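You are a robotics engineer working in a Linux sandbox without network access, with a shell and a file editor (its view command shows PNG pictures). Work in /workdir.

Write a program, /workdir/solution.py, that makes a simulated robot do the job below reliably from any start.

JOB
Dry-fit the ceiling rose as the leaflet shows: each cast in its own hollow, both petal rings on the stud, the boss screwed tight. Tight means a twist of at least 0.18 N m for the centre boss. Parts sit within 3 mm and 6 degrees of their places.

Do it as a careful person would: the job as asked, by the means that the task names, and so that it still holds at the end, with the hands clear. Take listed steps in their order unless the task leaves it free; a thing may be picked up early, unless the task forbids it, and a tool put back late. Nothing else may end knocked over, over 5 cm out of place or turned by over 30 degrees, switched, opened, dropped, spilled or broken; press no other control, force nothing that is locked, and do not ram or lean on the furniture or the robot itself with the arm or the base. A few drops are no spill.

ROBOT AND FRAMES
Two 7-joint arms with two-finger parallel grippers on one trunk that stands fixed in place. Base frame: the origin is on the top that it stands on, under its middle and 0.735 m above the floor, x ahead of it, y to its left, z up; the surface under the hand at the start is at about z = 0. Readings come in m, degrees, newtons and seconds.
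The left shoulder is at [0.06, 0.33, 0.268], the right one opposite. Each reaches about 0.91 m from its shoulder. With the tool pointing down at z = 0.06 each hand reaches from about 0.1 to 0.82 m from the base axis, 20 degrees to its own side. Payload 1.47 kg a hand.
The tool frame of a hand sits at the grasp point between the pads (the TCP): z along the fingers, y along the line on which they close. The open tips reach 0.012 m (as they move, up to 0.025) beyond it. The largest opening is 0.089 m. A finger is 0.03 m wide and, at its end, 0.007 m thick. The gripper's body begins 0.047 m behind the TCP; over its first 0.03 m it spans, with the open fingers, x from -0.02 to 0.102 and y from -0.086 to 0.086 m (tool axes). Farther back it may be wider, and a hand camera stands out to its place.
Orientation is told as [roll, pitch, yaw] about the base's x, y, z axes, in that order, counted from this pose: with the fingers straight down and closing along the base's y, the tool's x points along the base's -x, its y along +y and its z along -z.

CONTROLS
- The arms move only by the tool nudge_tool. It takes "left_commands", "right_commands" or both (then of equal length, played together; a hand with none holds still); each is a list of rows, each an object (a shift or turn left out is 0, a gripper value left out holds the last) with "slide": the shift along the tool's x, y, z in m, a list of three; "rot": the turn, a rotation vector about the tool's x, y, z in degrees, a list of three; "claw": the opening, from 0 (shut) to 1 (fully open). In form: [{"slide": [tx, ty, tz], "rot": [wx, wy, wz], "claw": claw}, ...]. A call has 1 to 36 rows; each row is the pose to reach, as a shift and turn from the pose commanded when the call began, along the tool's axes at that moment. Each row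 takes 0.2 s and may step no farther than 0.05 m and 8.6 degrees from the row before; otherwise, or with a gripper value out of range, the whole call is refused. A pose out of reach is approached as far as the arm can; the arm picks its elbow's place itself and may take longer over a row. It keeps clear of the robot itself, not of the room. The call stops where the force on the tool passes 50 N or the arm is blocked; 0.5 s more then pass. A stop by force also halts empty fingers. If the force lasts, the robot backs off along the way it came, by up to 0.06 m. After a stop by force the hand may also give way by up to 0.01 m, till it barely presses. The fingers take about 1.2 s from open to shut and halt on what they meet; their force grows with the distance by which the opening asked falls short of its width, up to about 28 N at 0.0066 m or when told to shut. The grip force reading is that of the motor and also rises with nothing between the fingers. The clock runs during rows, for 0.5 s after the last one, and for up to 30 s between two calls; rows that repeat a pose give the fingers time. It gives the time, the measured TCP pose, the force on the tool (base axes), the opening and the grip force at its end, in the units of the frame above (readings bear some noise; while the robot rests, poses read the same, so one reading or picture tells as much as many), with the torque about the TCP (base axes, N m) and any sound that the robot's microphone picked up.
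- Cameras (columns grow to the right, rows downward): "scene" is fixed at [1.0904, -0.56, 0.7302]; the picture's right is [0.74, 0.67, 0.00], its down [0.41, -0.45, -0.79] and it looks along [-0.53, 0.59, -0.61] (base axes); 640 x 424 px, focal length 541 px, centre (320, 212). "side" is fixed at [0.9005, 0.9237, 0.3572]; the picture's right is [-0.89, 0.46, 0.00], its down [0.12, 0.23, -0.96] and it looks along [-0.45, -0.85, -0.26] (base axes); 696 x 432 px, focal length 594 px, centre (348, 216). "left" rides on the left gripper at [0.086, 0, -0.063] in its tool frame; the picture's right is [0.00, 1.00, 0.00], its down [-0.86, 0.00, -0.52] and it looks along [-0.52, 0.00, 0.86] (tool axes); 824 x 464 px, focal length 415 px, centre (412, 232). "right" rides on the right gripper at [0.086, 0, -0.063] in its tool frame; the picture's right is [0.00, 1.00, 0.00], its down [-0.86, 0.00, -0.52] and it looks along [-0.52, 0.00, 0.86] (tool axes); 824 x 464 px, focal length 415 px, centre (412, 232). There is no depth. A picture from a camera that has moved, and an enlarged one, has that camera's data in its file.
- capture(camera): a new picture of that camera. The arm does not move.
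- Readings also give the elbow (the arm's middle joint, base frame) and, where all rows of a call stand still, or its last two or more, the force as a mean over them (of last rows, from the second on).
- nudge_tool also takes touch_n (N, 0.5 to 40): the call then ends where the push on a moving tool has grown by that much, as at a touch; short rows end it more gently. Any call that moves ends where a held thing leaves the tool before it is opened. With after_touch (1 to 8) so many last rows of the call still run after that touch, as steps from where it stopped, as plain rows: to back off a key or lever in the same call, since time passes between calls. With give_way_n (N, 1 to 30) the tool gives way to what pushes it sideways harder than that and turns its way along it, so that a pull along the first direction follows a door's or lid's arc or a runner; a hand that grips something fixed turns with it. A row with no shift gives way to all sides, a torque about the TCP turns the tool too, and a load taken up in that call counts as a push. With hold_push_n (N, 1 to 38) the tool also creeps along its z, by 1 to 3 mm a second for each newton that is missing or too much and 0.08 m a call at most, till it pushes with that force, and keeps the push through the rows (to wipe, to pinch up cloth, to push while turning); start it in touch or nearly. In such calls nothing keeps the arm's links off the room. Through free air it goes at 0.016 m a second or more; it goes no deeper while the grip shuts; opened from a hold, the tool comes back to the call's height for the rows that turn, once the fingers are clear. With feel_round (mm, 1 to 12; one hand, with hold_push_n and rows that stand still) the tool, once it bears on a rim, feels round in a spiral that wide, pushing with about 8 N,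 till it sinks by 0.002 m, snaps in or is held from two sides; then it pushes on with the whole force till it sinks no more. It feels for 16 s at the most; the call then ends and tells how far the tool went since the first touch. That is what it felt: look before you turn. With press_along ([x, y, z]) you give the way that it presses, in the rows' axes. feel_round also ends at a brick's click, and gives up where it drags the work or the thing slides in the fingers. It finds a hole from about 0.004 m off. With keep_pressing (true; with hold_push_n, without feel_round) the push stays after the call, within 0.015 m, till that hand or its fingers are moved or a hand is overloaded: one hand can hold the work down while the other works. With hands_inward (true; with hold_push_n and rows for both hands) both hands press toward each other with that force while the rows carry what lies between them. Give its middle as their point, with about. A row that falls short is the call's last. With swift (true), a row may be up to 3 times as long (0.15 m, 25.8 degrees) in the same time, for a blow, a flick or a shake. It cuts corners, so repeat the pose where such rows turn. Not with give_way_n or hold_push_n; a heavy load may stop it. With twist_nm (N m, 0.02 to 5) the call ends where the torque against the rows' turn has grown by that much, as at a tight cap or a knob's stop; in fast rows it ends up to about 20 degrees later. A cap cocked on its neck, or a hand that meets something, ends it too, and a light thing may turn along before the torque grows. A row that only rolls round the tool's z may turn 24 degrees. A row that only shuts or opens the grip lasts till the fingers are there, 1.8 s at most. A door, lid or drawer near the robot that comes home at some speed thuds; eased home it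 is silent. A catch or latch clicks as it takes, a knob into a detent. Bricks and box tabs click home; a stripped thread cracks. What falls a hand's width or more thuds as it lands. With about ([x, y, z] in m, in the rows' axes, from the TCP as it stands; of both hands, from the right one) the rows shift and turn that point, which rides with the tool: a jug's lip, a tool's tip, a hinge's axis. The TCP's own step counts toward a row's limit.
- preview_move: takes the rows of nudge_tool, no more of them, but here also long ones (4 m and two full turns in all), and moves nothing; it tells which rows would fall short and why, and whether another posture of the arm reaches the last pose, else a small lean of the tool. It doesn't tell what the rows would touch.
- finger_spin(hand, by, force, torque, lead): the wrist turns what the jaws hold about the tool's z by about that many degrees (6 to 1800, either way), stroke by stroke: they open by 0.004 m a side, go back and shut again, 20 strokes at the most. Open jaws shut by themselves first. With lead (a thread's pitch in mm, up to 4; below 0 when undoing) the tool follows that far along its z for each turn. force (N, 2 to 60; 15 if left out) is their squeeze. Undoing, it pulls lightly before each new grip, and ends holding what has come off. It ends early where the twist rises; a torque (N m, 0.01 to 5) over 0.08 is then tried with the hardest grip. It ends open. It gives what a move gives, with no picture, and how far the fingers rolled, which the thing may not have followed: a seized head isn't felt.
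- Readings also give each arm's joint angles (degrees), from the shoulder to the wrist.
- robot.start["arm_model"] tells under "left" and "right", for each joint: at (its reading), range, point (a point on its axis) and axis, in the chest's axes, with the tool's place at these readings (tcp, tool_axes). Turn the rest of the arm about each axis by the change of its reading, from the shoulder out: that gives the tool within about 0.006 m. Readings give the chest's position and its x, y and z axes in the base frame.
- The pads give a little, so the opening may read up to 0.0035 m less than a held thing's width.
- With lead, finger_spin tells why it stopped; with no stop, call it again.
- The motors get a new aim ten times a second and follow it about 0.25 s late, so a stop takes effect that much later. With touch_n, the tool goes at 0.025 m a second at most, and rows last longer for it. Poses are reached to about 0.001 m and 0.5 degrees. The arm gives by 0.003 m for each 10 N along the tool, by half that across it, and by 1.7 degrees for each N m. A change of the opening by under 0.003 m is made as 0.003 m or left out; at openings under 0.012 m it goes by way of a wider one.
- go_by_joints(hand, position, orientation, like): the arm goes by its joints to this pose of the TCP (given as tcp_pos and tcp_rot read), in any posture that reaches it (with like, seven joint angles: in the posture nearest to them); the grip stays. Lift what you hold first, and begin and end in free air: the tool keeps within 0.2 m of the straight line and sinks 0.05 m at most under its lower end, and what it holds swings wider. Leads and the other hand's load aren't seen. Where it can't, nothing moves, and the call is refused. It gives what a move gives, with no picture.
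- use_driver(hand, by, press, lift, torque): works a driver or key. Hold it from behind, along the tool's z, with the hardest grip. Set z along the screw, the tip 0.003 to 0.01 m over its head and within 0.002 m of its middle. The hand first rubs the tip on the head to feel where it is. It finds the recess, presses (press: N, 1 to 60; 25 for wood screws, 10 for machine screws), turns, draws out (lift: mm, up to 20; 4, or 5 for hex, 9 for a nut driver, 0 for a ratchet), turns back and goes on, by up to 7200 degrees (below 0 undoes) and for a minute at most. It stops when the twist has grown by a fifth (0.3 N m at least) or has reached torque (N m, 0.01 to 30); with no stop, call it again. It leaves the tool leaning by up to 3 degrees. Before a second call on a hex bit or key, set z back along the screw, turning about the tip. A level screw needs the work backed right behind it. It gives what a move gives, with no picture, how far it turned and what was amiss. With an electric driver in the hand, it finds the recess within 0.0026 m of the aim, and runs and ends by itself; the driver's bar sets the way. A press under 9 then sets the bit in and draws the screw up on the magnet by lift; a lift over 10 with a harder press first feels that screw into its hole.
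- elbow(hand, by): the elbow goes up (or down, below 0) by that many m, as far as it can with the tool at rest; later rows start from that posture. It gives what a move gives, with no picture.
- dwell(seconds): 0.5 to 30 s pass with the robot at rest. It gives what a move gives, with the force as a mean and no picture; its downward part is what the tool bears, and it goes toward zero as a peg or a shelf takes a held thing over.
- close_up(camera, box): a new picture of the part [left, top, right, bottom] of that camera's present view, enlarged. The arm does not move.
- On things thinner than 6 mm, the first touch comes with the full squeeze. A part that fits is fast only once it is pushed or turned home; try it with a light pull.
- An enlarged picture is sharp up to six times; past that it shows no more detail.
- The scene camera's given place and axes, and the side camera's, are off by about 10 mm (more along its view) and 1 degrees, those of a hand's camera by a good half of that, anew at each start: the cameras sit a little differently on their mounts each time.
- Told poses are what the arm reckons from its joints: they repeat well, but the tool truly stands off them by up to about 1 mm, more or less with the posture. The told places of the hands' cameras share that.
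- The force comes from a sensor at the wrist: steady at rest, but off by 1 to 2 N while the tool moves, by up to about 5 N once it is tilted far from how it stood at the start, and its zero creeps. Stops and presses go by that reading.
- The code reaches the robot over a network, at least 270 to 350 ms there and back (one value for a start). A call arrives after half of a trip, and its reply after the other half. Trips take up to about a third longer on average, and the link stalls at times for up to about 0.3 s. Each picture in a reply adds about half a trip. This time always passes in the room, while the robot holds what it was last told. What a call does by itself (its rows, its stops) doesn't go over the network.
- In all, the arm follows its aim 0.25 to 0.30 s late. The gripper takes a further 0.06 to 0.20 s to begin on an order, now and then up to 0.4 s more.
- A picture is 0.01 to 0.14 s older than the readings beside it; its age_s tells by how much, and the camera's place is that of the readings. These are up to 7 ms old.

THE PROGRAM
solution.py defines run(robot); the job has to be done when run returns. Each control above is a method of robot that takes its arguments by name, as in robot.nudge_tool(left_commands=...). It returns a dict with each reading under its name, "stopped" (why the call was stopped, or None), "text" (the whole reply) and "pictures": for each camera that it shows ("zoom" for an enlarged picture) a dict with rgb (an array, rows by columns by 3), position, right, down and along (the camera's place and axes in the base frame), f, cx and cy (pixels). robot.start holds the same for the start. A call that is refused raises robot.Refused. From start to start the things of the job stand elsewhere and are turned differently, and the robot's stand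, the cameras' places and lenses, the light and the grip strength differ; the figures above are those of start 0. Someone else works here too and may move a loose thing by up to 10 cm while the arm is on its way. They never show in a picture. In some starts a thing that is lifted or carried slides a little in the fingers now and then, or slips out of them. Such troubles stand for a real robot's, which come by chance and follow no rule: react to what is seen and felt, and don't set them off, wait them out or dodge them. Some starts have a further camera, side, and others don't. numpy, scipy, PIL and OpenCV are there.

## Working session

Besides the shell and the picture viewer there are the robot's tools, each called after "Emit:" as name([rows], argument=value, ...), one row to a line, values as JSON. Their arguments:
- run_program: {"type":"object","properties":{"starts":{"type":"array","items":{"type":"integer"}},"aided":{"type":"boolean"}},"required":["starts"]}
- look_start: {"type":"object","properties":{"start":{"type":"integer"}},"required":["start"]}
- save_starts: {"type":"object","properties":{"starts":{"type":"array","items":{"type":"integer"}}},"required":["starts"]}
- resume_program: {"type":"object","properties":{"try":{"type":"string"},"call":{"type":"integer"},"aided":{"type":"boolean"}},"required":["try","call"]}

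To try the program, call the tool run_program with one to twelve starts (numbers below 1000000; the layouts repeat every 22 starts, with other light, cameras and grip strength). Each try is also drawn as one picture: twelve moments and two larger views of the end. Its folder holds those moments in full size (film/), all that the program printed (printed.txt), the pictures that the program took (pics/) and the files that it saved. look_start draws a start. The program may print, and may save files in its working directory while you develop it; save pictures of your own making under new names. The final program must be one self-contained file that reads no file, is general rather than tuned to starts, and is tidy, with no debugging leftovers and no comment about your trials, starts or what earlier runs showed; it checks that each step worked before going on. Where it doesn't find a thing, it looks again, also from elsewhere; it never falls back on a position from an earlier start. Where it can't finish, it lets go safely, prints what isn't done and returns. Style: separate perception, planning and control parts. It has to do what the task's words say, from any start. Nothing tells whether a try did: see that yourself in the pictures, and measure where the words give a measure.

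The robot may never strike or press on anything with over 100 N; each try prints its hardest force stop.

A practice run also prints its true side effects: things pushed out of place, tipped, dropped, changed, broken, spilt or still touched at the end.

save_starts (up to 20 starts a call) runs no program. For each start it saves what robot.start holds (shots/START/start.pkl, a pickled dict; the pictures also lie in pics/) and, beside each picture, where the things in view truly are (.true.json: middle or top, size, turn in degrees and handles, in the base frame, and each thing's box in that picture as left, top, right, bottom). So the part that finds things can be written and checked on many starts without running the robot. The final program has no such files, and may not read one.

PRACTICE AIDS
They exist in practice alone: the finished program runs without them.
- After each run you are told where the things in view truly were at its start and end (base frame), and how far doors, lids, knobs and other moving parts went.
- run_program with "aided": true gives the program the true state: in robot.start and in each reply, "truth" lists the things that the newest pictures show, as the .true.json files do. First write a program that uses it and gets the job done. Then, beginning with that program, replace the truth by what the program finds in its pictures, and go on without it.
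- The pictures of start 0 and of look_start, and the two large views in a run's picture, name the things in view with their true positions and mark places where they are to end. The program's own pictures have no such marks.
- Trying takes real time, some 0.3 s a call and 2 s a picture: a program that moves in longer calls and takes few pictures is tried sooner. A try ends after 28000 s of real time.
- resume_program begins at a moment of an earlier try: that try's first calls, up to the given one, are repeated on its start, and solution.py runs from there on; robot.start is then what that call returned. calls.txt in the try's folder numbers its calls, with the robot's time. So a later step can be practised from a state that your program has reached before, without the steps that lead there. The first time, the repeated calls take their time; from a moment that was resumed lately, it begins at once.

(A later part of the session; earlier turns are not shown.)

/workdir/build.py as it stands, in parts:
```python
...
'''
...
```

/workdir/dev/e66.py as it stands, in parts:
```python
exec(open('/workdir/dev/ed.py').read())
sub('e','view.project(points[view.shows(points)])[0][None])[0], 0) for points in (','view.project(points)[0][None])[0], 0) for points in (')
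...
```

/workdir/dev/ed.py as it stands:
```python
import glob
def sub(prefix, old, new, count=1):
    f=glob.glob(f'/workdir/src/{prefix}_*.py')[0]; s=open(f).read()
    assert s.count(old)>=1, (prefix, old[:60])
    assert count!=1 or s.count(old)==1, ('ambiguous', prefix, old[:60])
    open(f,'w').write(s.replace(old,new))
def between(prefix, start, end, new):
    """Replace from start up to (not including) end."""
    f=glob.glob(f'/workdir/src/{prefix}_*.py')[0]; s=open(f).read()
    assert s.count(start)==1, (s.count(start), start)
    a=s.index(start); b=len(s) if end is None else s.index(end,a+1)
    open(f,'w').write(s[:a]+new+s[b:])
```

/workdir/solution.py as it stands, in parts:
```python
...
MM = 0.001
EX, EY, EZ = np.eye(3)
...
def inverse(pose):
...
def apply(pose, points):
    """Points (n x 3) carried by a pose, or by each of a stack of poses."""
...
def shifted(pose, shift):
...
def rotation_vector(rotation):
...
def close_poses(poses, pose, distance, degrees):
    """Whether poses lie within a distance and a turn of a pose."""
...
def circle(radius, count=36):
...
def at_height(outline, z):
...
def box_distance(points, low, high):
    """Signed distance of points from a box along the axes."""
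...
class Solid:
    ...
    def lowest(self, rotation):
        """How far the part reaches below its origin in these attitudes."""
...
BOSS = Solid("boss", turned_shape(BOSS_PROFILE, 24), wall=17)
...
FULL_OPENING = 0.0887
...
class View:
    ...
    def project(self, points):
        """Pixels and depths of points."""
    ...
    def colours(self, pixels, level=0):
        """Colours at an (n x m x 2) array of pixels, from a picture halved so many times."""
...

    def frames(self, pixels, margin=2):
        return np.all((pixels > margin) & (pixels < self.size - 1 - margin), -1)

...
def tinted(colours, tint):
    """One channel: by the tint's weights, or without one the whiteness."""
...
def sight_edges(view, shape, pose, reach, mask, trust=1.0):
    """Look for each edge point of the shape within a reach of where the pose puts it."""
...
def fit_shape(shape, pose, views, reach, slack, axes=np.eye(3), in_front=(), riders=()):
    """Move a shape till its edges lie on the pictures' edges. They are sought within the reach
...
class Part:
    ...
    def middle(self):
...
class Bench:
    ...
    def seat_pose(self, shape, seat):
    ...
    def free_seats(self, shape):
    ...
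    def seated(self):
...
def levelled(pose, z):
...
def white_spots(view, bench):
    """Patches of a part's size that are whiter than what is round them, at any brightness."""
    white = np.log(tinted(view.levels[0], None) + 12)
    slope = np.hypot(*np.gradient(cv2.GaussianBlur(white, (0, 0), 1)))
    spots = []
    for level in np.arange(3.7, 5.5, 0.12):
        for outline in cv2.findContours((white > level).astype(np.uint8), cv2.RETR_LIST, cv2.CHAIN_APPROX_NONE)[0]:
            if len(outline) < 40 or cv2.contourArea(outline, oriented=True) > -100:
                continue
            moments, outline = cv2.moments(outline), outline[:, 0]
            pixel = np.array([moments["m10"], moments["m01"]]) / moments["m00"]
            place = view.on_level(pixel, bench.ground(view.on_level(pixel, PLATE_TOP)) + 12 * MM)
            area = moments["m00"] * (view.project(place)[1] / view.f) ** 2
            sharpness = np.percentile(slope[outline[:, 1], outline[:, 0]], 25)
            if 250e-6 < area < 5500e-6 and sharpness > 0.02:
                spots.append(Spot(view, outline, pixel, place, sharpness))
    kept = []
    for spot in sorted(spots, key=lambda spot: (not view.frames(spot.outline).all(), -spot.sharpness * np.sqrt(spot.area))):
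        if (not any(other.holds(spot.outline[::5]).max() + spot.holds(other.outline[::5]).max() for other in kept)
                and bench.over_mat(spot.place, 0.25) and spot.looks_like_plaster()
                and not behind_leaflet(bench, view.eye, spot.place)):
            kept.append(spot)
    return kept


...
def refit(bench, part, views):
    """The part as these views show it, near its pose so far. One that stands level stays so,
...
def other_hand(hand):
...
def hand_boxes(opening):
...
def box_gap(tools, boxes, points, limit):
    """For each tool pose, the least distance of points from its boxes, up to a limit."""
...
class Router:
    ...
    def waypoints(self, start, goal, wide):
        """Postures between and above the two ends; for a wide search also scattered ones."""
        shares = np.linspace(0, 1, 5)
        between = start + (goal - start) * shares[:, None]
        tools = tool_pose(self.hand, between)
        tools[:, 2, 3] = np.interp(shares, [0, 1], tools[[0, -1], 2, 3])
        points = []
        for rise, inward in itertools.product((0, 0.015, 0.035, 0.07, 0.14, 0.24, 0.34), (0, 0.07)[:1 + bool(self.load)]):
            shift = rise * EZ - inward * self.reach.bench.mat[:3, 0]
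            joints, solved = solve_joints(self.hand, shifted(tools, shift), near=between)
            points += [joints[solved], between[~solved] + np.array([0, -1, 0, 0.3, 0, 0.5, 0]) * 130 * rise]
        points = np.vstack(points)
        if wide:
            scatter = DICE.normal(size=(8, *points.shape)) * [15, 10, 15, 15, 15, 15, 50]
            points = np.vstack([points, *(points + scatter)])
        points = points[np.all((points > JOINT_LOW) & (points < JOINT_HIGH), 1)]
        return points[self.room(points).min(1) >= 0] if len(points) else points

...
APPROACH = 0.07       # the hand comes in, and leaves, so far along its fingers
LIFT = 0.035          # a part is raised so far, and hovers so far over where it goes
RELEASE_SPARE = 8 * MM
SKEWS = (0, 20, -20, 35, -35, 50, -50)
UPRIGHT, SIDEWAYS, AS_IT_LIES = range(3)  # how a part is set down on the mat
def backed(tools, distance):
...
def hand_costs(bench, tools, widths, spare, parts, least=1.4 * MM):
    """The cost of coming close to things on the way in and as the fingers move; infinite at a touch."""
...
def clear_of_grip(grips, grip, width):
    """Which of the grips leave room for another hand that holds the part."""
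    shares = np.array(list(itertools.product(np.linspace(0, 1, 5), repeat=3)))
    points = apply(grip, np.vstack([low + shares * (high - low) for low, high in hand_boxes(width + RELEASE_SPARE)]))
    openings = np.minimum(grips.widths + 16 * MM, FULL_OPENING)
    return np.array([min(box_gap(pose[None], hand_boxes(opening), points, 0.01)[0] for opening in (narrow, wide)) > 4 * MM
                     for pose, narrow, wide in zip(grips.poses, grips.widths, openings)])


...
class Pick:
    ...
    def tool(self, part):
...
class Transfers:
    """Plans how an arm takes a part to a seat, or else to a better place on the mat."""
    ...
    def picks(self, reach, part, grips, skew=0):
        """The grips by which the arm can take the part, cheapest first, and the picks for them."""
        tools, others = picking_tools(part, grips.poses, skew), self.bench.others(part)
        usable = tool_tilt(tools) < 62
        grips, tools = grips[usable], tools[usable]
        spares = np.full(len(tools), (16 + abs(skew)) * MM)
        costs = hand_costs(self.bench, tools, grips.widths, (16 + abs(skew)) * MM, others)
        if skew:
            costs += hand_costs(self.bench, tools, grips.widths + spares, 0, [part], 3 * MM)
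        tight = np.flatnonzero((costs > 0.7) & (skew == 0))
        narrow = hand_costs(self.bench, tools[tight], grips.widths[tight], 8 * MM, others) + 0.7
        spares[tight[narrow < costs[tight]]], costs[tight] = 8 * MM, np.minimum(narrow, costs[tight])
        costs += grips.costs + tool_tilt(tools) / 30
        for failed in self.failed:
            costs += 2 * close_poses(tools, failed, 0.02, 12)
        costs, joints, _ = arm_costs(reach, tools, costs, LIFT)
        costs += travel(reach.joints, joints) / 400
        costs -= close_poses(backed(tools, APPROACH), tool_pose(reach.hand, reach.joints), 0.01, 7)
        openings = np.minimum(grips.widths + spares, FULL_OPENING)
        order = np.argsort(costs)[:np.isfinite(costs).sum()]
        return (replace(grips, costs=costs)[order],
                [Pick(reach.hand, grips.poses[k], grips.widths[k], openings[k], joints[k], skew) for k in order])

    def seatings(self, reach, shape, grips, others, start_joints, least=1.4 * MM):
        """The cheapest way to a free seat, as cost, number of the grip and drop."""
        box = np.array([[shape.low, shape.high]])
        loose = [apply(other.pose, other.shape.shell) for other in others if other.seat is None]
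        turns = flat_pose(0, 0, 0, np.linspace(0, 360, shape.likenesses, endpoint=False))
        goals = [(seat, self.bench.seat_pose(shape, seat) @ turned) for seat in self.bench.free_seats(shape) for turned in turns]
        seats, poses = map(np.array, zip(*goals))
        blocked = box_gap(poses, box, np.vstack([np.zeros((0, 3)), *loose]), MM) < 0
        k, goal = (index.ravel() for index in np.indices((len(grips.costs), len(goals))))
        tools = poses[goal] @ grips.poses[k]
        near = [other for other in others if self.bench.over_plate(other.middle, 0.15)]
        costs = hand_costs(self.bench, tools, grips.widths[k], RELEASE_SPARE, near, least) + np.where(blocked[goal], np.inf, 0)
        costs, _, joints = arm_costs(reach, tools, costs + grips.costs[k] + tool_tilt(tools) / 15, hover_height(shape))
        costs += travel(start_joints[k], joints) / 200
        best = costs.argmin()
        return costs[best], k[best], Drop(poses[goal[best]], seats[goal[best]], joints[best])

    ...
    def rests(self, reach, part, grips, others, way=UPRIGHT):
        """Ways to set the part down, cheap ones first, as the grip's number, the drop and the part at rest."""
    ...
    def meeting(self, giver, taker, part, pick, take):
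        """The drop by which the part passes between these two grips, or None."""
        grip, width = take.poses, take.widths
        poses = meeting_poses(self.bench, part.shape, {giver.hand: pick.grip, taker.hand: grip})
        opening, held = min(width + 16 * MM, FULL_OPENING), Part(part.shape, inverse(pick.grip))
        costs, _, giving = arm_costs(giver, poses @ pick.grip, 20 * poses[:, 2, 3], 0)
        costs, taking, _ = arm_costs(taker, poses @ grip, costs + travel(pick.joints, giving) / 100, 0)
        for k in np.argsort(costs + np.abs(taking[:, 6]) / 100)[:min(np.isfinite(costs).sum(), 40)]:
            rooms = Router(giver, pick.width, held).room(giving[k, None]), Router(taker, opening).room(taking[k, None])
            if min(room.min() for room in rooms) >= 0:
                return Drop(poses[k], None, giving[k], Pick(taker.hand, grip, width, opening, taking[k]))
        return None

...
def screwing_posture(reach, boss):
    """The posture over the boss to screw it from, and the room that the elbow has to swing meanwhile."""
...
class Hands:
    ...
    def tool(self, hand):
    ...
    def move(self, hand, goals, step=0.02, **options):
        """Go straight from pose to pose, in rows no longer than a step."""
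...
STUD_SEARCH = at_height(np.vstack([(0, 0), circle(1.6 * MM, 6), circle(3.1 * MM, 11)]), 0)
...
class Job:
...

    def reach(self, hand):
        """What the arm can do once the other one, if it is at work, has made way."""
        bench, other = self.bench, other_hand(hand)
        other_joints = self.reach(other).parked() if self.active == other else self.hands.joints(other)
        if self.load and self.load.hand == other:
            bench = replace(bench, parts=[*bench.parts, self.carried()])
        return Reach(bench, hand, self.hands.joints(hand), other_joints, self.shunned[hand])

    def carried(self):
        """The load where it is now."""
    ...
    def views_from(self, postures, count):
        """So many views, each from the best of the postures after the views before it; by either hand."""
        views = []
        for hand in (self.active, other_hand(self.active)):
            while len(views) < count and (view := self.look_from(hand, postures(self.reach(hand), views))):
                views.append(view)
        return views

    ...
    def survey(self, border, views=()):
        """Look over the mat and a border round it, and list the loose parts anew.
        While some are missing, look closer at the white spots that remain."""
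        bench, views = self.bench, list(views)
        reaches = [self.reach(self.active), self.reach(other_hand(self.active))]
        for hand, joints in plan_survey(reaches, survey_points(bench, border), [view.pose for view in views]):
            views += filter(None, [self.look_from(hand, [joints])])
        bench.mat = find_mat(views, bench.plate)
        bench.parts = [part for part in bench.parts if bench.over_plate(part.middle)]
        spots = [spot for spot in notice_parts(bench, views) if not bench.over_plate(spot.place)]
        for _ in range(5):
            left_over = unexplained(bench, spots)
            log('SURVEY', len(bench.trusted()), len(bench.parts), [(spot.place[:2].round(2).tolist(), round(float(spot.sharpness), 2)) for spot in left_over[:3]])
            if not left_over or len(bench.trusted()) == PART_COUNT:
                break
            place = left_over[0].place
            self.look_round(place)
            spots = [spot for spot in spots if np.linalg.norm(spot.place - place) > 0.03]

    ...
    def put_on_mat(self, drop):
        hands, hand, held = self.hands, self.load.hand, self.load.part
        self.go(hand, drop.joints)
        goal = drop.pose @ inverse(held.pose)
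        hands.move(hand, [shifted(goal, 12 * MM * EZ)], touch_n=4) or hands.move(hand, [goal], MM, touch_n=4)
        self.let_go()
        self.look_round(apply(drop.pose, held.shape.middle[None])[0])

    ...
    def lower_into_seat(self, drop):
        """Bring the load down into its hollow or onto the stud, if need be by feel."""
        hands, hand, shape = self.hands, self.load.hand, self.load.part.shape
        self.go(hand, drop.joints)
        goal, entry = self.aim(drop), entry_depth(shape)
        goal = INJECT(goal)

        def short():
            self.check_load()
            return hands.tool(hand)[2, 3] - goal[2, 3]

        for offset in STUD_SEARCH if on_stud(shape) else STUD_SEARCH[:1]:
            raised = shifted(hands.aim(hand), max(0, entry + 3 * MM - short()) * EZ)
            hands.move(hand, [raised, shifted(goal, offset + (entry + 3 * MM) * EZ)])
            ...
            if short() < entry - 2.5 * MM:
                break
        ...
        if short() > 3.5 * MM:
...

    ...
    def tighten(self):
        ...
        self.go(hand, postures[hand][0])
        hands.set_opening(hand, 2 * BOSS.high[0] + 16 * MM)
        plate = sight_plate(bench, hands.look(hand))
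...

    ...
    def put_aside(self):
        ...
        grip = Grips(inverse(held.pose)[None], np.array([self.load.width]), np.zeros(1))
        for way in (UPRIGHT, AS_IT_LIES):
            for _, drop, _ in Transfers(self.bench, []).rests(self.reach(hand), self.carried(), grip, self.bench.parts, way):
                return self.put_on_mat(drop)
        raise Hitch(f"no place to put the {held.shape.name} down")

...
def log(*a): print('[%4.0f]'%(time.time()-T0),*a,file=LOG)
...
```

```bash
cd /workdir; cat > /tmp/e.py <<'E'
exec(open('/workdir/dev/ed.py').read())
sub('c','''    def frames(self, pixels, margin=2):''','''    def whiteness(self, points):
        """How white the picture is at an (n x m x 3) array of points, on a log scale."""
        return np.log(tinted(self.colours(self.project(points)[0]), None) + 12)

    def frames(self, pixels, margin=2):''')
E
python /tmp/e.py; python build.py; awk 'length>120{print FILENAME":"NR":"length": "$0}' solution.py; cat > dev/unused.py <<'E'
import ast,re,collections
src=open('/workdir/solution.py').read(); t=ast.parse(src)
cnt=collections.Counter(re.findall(r'[A-Za-z_]\w*',src))
for n in ast.walk(t):
    if isinstance(n,(ast.FunctionDef,ast.ClassDef)) and cnt[n.name]<2 and not n.name.startswith('__'): print('unused def',n.name)
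    if isinstance(n,ast.Attribute) and isinstance(n.ctx,ast.Store) and not any(isinstance(m,ast.Attribute) and m.attr==n.attr and isinstance(m.ctx,ast.Load) for m in ast.walk(t)): print('unused attr',n.attr)
    if isinstance(n,ast.FunctionDef):
        loads={m.id for m in ast.walk(n) if isinstance(m,ast.Name) and isinstance(m.ctx,ast.Load)}
        for m in ast.walk(n):
            if isinstance(m,ast.Name) and isinstance(m.ctx,ast.Store) and m.id not in loads and m.id!='_': print('unused local',n.name,m.id)
        for a in n.args.args:
            if a.arg not in loads and a.arg!='self': print('unused arg',n.name,a.arg)
for n in t.body:
    if isinstance(n,ast.Assign):
        for m in ast.walk(n.targets[0]):
            if isinstance(m,ast.Name) and cnt[m.id]<2: print('unused global',m.id)
    if isinstance(n,(ast.Import,ast.ImportFrom)):
        for a in n.names:
            if cnt[a.asname or a.name]<2: print('unused import',a.name)
E
python dev/unused.py
```

```text
2575 lines
solution.py:99:121:     return (np.linalg.norm(poses[..., :3, 3] - pose[:3, 3], axis=-1) < distance) & (cosine > np.cos(np.radians(degrees)))
solution.py:565:122:         found = [sight_edges(view, piece, pose @ place, reach, mask, trust) for view, piece, place, mask, trust in pieces]
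solution.py:779:122:         inside, outside = (self.view.colours(np.argwhere(mask)[None, ::1 + int(mask.sum()) // 500, ::-1] + self.corner)[0]
solution.py:808:124:     for spot in sorted(spots, key=lambda spot: (not view.frames(spot.outline).all(), -spot.sharpness * np.sqrt(spot.area))):
solution.py:870:128:     face = apply(part.pose, (part.shape.skin[:len(bottom)] if upright else bottom)[:, None] + at_height(circle(1.2 * MM, 4), 0))
solution.py:923:127:     on_parts = any(box_distance(apply(inverse(fit.pose) @ other.pose, other.shape.shell), shape.low, shape.high).min() < 2 * MM
solution.py:929:130:         fit = fit_shape(shape, shifted(fit.pose, rise * sight / sight[2]), views, 2 * MM, (3, 3, 0.1, 1, 1, 3), in_front=in_front)
solution.py:970:127:             fit = fit_shape(shape, levelled(part.pose @ slide, level), views, 4 * MM, (5, 5, 0.1, 0.1, 0.1, 10), in_front=near)
solution.py:993:147:     found = [refit(replace(bench, parts=bench.seated()), guess, views) for guess in guesses[:10] if guess.score > max(0.4, 0.8 * guesses[0].score)]
solution.py:1126:123:     """A function that tells the height of the ground, with its hollows and the known parts, under points round a place."""
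solution.py:1129:122:     rings = [apply(bench.plate @ seat, shape.slices[0]) for shape in SEATS for seat in SEATS[shape] if not on_stud(shape)]
solution.py:1531:122:         for rise, inward in itertools.product((0, 0.015, 0.035, 0.07, 0.14, 0.24, 0.34), (0, 0.07)[:1 + bool(self.load)]):
solution.py:1790:122:     return np.array([min(box_gap(pose[None], hand_boxes(opening), points, 0.01)[0] for opening in (narrow, wide)) > 4 * MM
solution.py:1863:129:         goals = [(seat, self.bench.seat_pose(shape, seat) @ turned) for seat in self.bench.free_seats(shape) for turned in turns]
solution.py:1869:127:         costs = hand_costs(self.bench, tools, grips.widths[k], RELEASE_SPARE, near, least) + np.where(blocked[goal], np.inf, 0)
solution.py:1894:126:         """Level poses for the part on the mat or on the table at its ends, and their costs: far or cramped ones cost more."""
solution.py:1916:126:             fall = heights + (rotations[:, 2] @ shape.middle - shape.middle[2] if way == UPRIGHT else shape.lowest(rotations))
solution.py:1926:124:             costs += np.linalg.norm(rotation_vector(places[:, :3, :3] @ attitude[:3, :3] @ part.pose[:3, :3].T), axis=1) / 6
solution.py:2318:121:             if part.sighting is view and close_poses(backed(pick.tool(part), APPROACH), hands.tool(pick.hand), 0.012, 9):
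solution.py:2430:124:             hands.move(hand, [shifted(goal, offset - 3 * MM * EZ)], max(MM, entry / 25), touch_n=7 if on_stud(shape) else 4)
solution.py:2458:123:         postures = {hand: screwing_posture(self.reach(hand), boss.pose) for hand in (self.active, other_hand(self.active))}
solution.py:2503:125:             for _, drop, _ in Transfers(self.bench, []).rests(self.reach(hand), self.carried(), grip, self.bench.parts, way):
solution.py:2534:124:         undone = [f"{len(seats)} x {shape.name} not in place" for shape in SEATS if (seats := self.bench.free_seats(shape))]
unused arg edges pose
unused arg edges eye
```

```bash
cd /workdir; cat > /tmp/e.py <<'E'
exec(open('/workdir/dev/ed.py').read())
sub('a','''    return (np.linalg.norm(poses[..., :3, 3] - pose[:3, 3], axis=-1) < distance) & (cosine > np.cos(np.radians(degrees)))
''','''    apart = np.linalg.norm(poses[..., :3, 3] - pose[:3, 3], axis=-1)
    return (apart < distance) & (cosine > np.cos(np.radians(degrees)))
''')
sub('c','''        found = [sight_edges(view, piece, pose @ place, reach, mask, trust) for view, piece, place, mask, trust in pieces]
''','''        found = [sight_edges(view, piece, pose @ place, reach, mask, trust)
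                 for view, piece, place, mask, trust in pieces]
''')
sub('e','''        inside, outside = (self.view.colours(np.argwhere(mask)[None, ::1 + int(mask.sum()) // 500, ::-1] + self.corner)[0]
                           for mask in (self.mask, around))
''','''        samples = (np.argwhere(mask)[None, ::1 + int(mask.sum()) // 500, ::-1] for mask in (self.mask, around))
        inside, outside = (self.view.colours(pixels + self.corner)[0] for pixels in samples)
''')
sub('e','''    kept = []
    for spot in sorted(spots, key=lambda spot: (not view.frames(spot.outline).all(), -spot.sharpness * np.sqrt(spot.area))):
''','''    spots.sort(key=lambda spot: (not view.frames(spot.outline).all(), -spot.sharpness * np.sqrt(spot.area)))
    kept = []
    for spot in spots:
''')
sub('e','''    face = apply(part.pose, (part.shape.skin[:len(bottom)] if upright else bottom)[:, None] + at_height(circle(1.2 * MM, 4), 0))
''','''    uppermost = part.shape.skin[:len(bottom)] if upright else bottom
    face = apply(part.pose, uppermost[:, None] + at_height(circle(1.2 * MM, 4), 0))
''')
sub('e','''    on_parts = any(box_distance(apply(inverse(fit.pose) @ other.pose, other.shape.shell), shape.low, shape.high).min() < 2 * MM
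                   for other in others)
''','''    shells = (apply(inverse(fit.pose) @ other.pose, other.shape.shell) for other in others)
    on_parts = any(box_distance(shell, shape.low, shape.high).min() < 2 * MM for shell in shells)
''')
sub('e','''        fit = fit_shape(shape, shifted(fit.pose, rise * sight / sight[2]), views, 2 * MM, (3, 3, 0.1, 1, 1, 3), in_front=in_front)
''','''        resting = shifted(fit.pose, rise * sight / sight[2])
        fit = fit_shape(shape, resting, views, 2 * MM, (3, 3, 0.1, 1, 1, 3), in_front=in_front)
''')
sub('e','''            fit = fit_shape(shape, levelled(part.pose @ slide, level), views, 4 * MM, (5, 5, 0.1, 0.1, 0.1, 10), in_front=near)
''','''            start = levelled(part.pose @ slide, level)
            fit = fit_shape(shape, start, views, 4 * MM, (5, 5, 0.1, 0.1, 0.1, 10), in_front=near)
''')
sub('e','''    found = [refit(replace(bench, parts=bench.seated()), guess, views) for guess in guesses[:10] if guess.score > max(0.4, 0.8 * guesses[0].score)]
''','''    found = [refit(replace(bench, parts=bench.seated()), guess, views)
             for guess in guesses[:10] if guess.score > max(0.4, 0.8 * guesses[0].score)]
''')
sub('e','''A function that tells the height of the ground, with its hollows and the known parts, under points round a place.''',
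'''A function that tells the height of the ground, hollows and known parts under points round a place.''')
sub('e','''    rings = [apply(bench.plate @ seat, shape.slices[0]) for shape in SEATS for seat in SEATS[shape] if not on_stud(shape)]
''','''    rings = [apply(bench.plate @ seat, shape.slices[0])
             for shape in SEATS if not on_stud(shape) for seat in SEATS[shape]]
''')
sub('g','''        points = []
        for rise, inward in itertools.product((0, 0.015, 0.035, 0.07, 0.14, 0.24, 0.34), (0, 0.07)[:1 + bool(self.load)]):
''','''        points, inwards = [], (0, 0.07) if self.load else (0,)
        for rise, inward in itertools.product((0, 0.015, 0.035, 0.07, 0.14, 0.24, 0.34), inwards):
''')
sub('h','''    openings = np.minimum(grips.widths + 16 * MM, FULL_OPENING)
    return np.array([min(box_gap(pose[None], hand_boxes(opening), points, 0.01)[0] for opening in (narrow, wide)) > 4 * MM
                     for pose, narrow, wide in zip(grips.poses, grips.widths, openings)])
''','''    gaps = [[box_gap(pose[None], hand_boxes(opening), points, 0.01)[0] for pose, opening in zip(grips.poses, openings)]
            for openings in (grips.widths, np.minimum(grips.widths + GRIP_SPARE, FULL_OPENING))]
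    return np.min(gaps, 0) > 4 * MM
''')
sub('h','''RELEASE_SPARE = 8 * MM
''','''GRIP_SPARE = 16 * MM  # the fingers come in so much wider than the part
RELEASE_SPARE = 8 * MM
''')
sub('h','''        spares = np.full(len(tools), (16 + abs(skew)) * MM)
        costs = hand_costs(self.bench, tools, grips.widths, (16 + abs(skew)) * MM, others)
''','''        spare = GRIP_SPARE + abs(skew) * MM
        spares, costs = np.full(len(tools), spare), hand_costs(self.bench, tools, grips.widths, spare, others)
''')
sub('h','min(width + 16 * MM, FULL_OPENING)','min(width + GRIP_SPARE, FULL_OPENING)')
sub('k','2 * BOSS.high[0] + 16 * MM','2 * BOSS.high[0] + GRIP_SPARE')
sub('h','''others, start_joints, least=1.4 * MM):''','''others, start_joints):''')
sub('h','''        goals = [(seat, self.bench.seat_pose(shape, seat) @ turned) for seat in self.bench.free_seats(shape) for turned in turns]
''','''        goals = [(seat, self.bench.seat_pose(shape, seat) @ turned)
                 for seat in self.bench.free_seats(shape) for turned in turns]
''')
sub('h','''RELEASE_SPARE, near, least) + np.where(blocked[goal], np.inf, 0)''','''RELEASE_SPARE, near) + np.where(blocked[goal], np.inf, 0)''')
sub('h','''Level poses for the part on the mat or on the table at its ends, and their costs: far or cramped ones cost more.''',
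'''Level poses for the part on the mat or the table beside it, and their costs for being far or cramped.''')
sub('h','''            fall = heights + (rotations[:, 2] @ shape.middle - shape.middle[2] if way == UPRIGHT else shape.lowest(rotations))
''','''            tipping = rotations[:, 2] @ shape.middle - shape.middle[2]
            fall = heights + (tipping if way == UPRIGHT else shape.lowest(rotations))
''')
sub('h','''            costs += np.linalg.norm(rotation_vector(places[:, :3, :3] @ attitude[:3, :3] @ part.pose[:3, :3].T), axis=1) / 6
''','''            turns = rotation_vector(places[:, :3, :3] @ attitude[:3, :3] @ part.pose[:3, :3].T)
            costs += np.linalg.norm(turns, axis=1) / 6
''')
sub('k','''            if part.sighting is view and close_poses(backed(pick.tool(part), APPROACH), hands.tool(pick.hand), 0.012, 9):
''','''            lined_up = close_poses(backed(pick.tool(part), APPROACH), hands.tool(pick.hand), 0.012, 9)
            if lined_up and part.sighting is view:
''')
sub('k','''        for offset in STUD_SEARCH if on_stud(shape) else STUD_SEARCH[:1]:
''','''        offsets, push = (STUD_SEARCH, 7) if on_stud(shape) else (STUD_SEARCH[:1], 4)
        for offset in offsets:
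''')
sub('k','touch_n=7 if on_stud(shape) else 4)','touch_n=push)')
sub('k','''        postures = {hand: screwing_posture(self.reach(hand), boss.pose) for hand in (self.active, other_hand(self.active))}
''','''        postures = {hand: screwing_posture(self.reach(hand), boss.pose) for hand in self.by_turns()}
''')
sub('k','''        for hand in (self.active, other_hand(self.active)):
''','''        for hand in self.by_turns():
''')
sub('k','''        reaches = [self.reach(self.active), self.reach(other_hand(self.active))]
''','''        reaches = [self.reach(hand) for hand in self.by_turns()]
''')
sub('k','''    def reach(self, hand):
''','''    def by_turns(self):
        """Both hands, first the one that is at work."""
        return self.active, other_hand(self.active)

    def reach(self, hand):
''')
sub('k','''        for way in (UPRIGHT, AS_IT_LIES):
            for _, drop, _ in Transfers(self.bench, []).rests(self.reach(hand), self.carried(), grip, self.bench.parts, way):
''','''        transfers = Transfers(self.bench, [])
        for way in (UPRIGHT, AS_IT_LIES):
            for _, drop, _ in transfers.rests(self.reach(hand), self.carried(), grip, self.bench.parts, way):
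''')
sub('k','''        undone = [f"{len(seats)} x {shape.name} not in place" for shape in SEATS if (seats := self.bench.free_seats(shape))]
''','''        lacking = {shape.name: len(self.bench.free_seats(shape)) for shape in SEATS}
        undone = [f"{count} x {name} not in place" for name, count in lacking.items() if count]
''')
sub('k','''        hands.move(hand, [shifted(goal, 12 * MM * EZ)], touch_n=4) or hands.move(hand, [goal], MM, touch_n=4)
''','''        if not hands.move(hand, [shifted(goal, 12 * MM * EZ)], touch_n=4):
            hands.move(hand, [goal], MM, touch_n=4)
''')
E
python /tmp/e.py; python build.py; awk 'length>120{print FILENAME":"NR":"length": "$0}' solution.py; python dev/unused.py; grep -n "CHECK" runs/037_start43/log.txt | sed -n 12,18p; python build.py 037_start43 263
```

```text
2596 lines
unused arg edges pose
unused arg edges eye
347:[ 476] CHECK 189
374:[ 500] CHECK 203
408:[ 549] CHECK 221
449:[ 604] CHECK 247
478:[ 626] CHECK 263
505:[ 635] CHECK 269
533:[ 656] CHECK 284
2722 lines
```

Emit:
resume_program(try="037_start43", call=263, aided=true)

```text
start 43: the program ran to its end; ended at 965 s after 178 calls; force stops 0; side effects: none; picture: runs/038_start43/film.png
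truly, at the start (base frame, m): broad leaf cast middle [0.6, 0.165, 0.019], turned -177.0 degrees; slim leaf cast middle [0.6, 0.302, 0.019], turned 177.0 degrees; flower cast middle [0.56, -0.444, 0.019], turned -16.0 degrees; beaded border cast middle [0.615, -0.334, 0.019], turned -178.0 degrees; broad leaf cast middle [0.6, 0.24, 0.019], turned 176.0 degrees; slim leaf cast middle [0.552, 0.355, 0.019], turned 117.0 degrees; flower cast middle [0.336, -0.471, 0.019], turned 126.0 degrees; beaded border cast middle [0.547, -0.335, 0.019], turned 179.0 degrees; broad leaf cast middle [0.49, 0.165, 0.019], turned 178.0 degrees; slim leaf cast middle [0.5, 0.302, 0.019], turned -176.0 degrees; flower cast middle [0.688, -0.423, 0.015], turned -13.0 degrees; beaded border cast middle [0.479, -0.335, 0.019], turned -179.0 degrees; broad leaf cast middle [0.49, 0.24, 0.019], turned -175.0 degrees; slim leaf cast middle [0.426, 0.376, 0.019], turned -111.0 degrees; flower cast middle [0.55, -0.518, 0.015], turned -167.0 degrees; beaded border cast middle [0.411, -0.335, 0.019], turned 178.0 degrees
truly, at the end (base frame, m): broad leaf cast middle [0.415, -0.059, 0.031], turned -180.0 degrees; slim leaf cast middle [0.439, -0.007, 0.031], turned 135.0 degrees; flower cast middle [0.397, -0.153, 0.031], turned -13.0 degrees; beaded border cast middle [0.616, -0.06, 0.031], turned 0.0 degrees; broad leaf cast middle [0.49, 0.017, 0.031], turned 89.0 degrees; slim leaf cast middle [0.439, -0.111, 0.031], turned -136.0 degrees; flower cast middle [0.583, -0.152, 0.031], turned 76.0 degrees; beaded border cast middle [0.365, -0.06, 0.031], turned 179.0 degrees; broad leaf cast middle [0.567, -0.06, 0.031], turned 0.0 degrees; slim leaf cast middle [0.543, -0.008, 0.031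], turned 45.0 degrees; flower cast middle [0.398, 0.034, 0.031], turned 135.0 degrees; beaded border cast middle [0.491, -0.185, 0.031], turned -90.0 degrees; broad leaf cast middle [0.49, -0.136, 0.031], turned -90.0 degrees; slim leaf cast middle [0.542, -0.111, 0.031], turned -46.0 degrees; flower cast middle [0.583, 0.034, 0.031], turned 165.0 degrees; beaded border cast middle [0.49, 0.066, 0.031], turned 90.0 degrees
A flower does not sit true.
[]
```

```bash
cd /workdir; ls runs | tail -3; grep -n "SPUN\|HITCH\|PLAN flower" runs/038_start43/log.txt | cut -c1-150; cp -r src view/src_038; python build.py; python -c "
import ast;ast.parse(open('solution.py').read())"; grep -n "log(\|mark(\|checkpoint\|INJECT\|CHAOS\|open(" solution.py
```

```text
037_start76
037_start78
038_start43
28:[ 296] SPUN 3 1.5
29:[ 296] SPUN 2 12.8
30:[ 296] SPUN 0 0.2
31:[ 296] SPUN 1 0.6
33:[ 297] PLAN flower [ 0.3999 -0.1523  0.0305] tilt 0 sc 1.00 left tilts 0 0 seat 2 open 0.046
38:[ 300] PLAN flower [ 0.3998 -0.1522  0.0305] tilt 0 sc 0.56 left tilts 0 0 seat 2 open 0.046
86:[ 317] SPUN 3 1.3
87:[ 317] SPUN 0 -0.4
88:[ 317] SPUN 1 -0.2
89:[ 317] SPUN 2 2.5
2596 lines
449:        return np.log(tinted(self.colours(self.project(points)[0]), None) + 12)
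795:    white = np.log(tinted(view.levels[0], None) + 12)
1110:    here, plaster_warmth, plate_warmth = (np.log((colour[..., 0] + 12) / (colour[..., 2] + 12))
```

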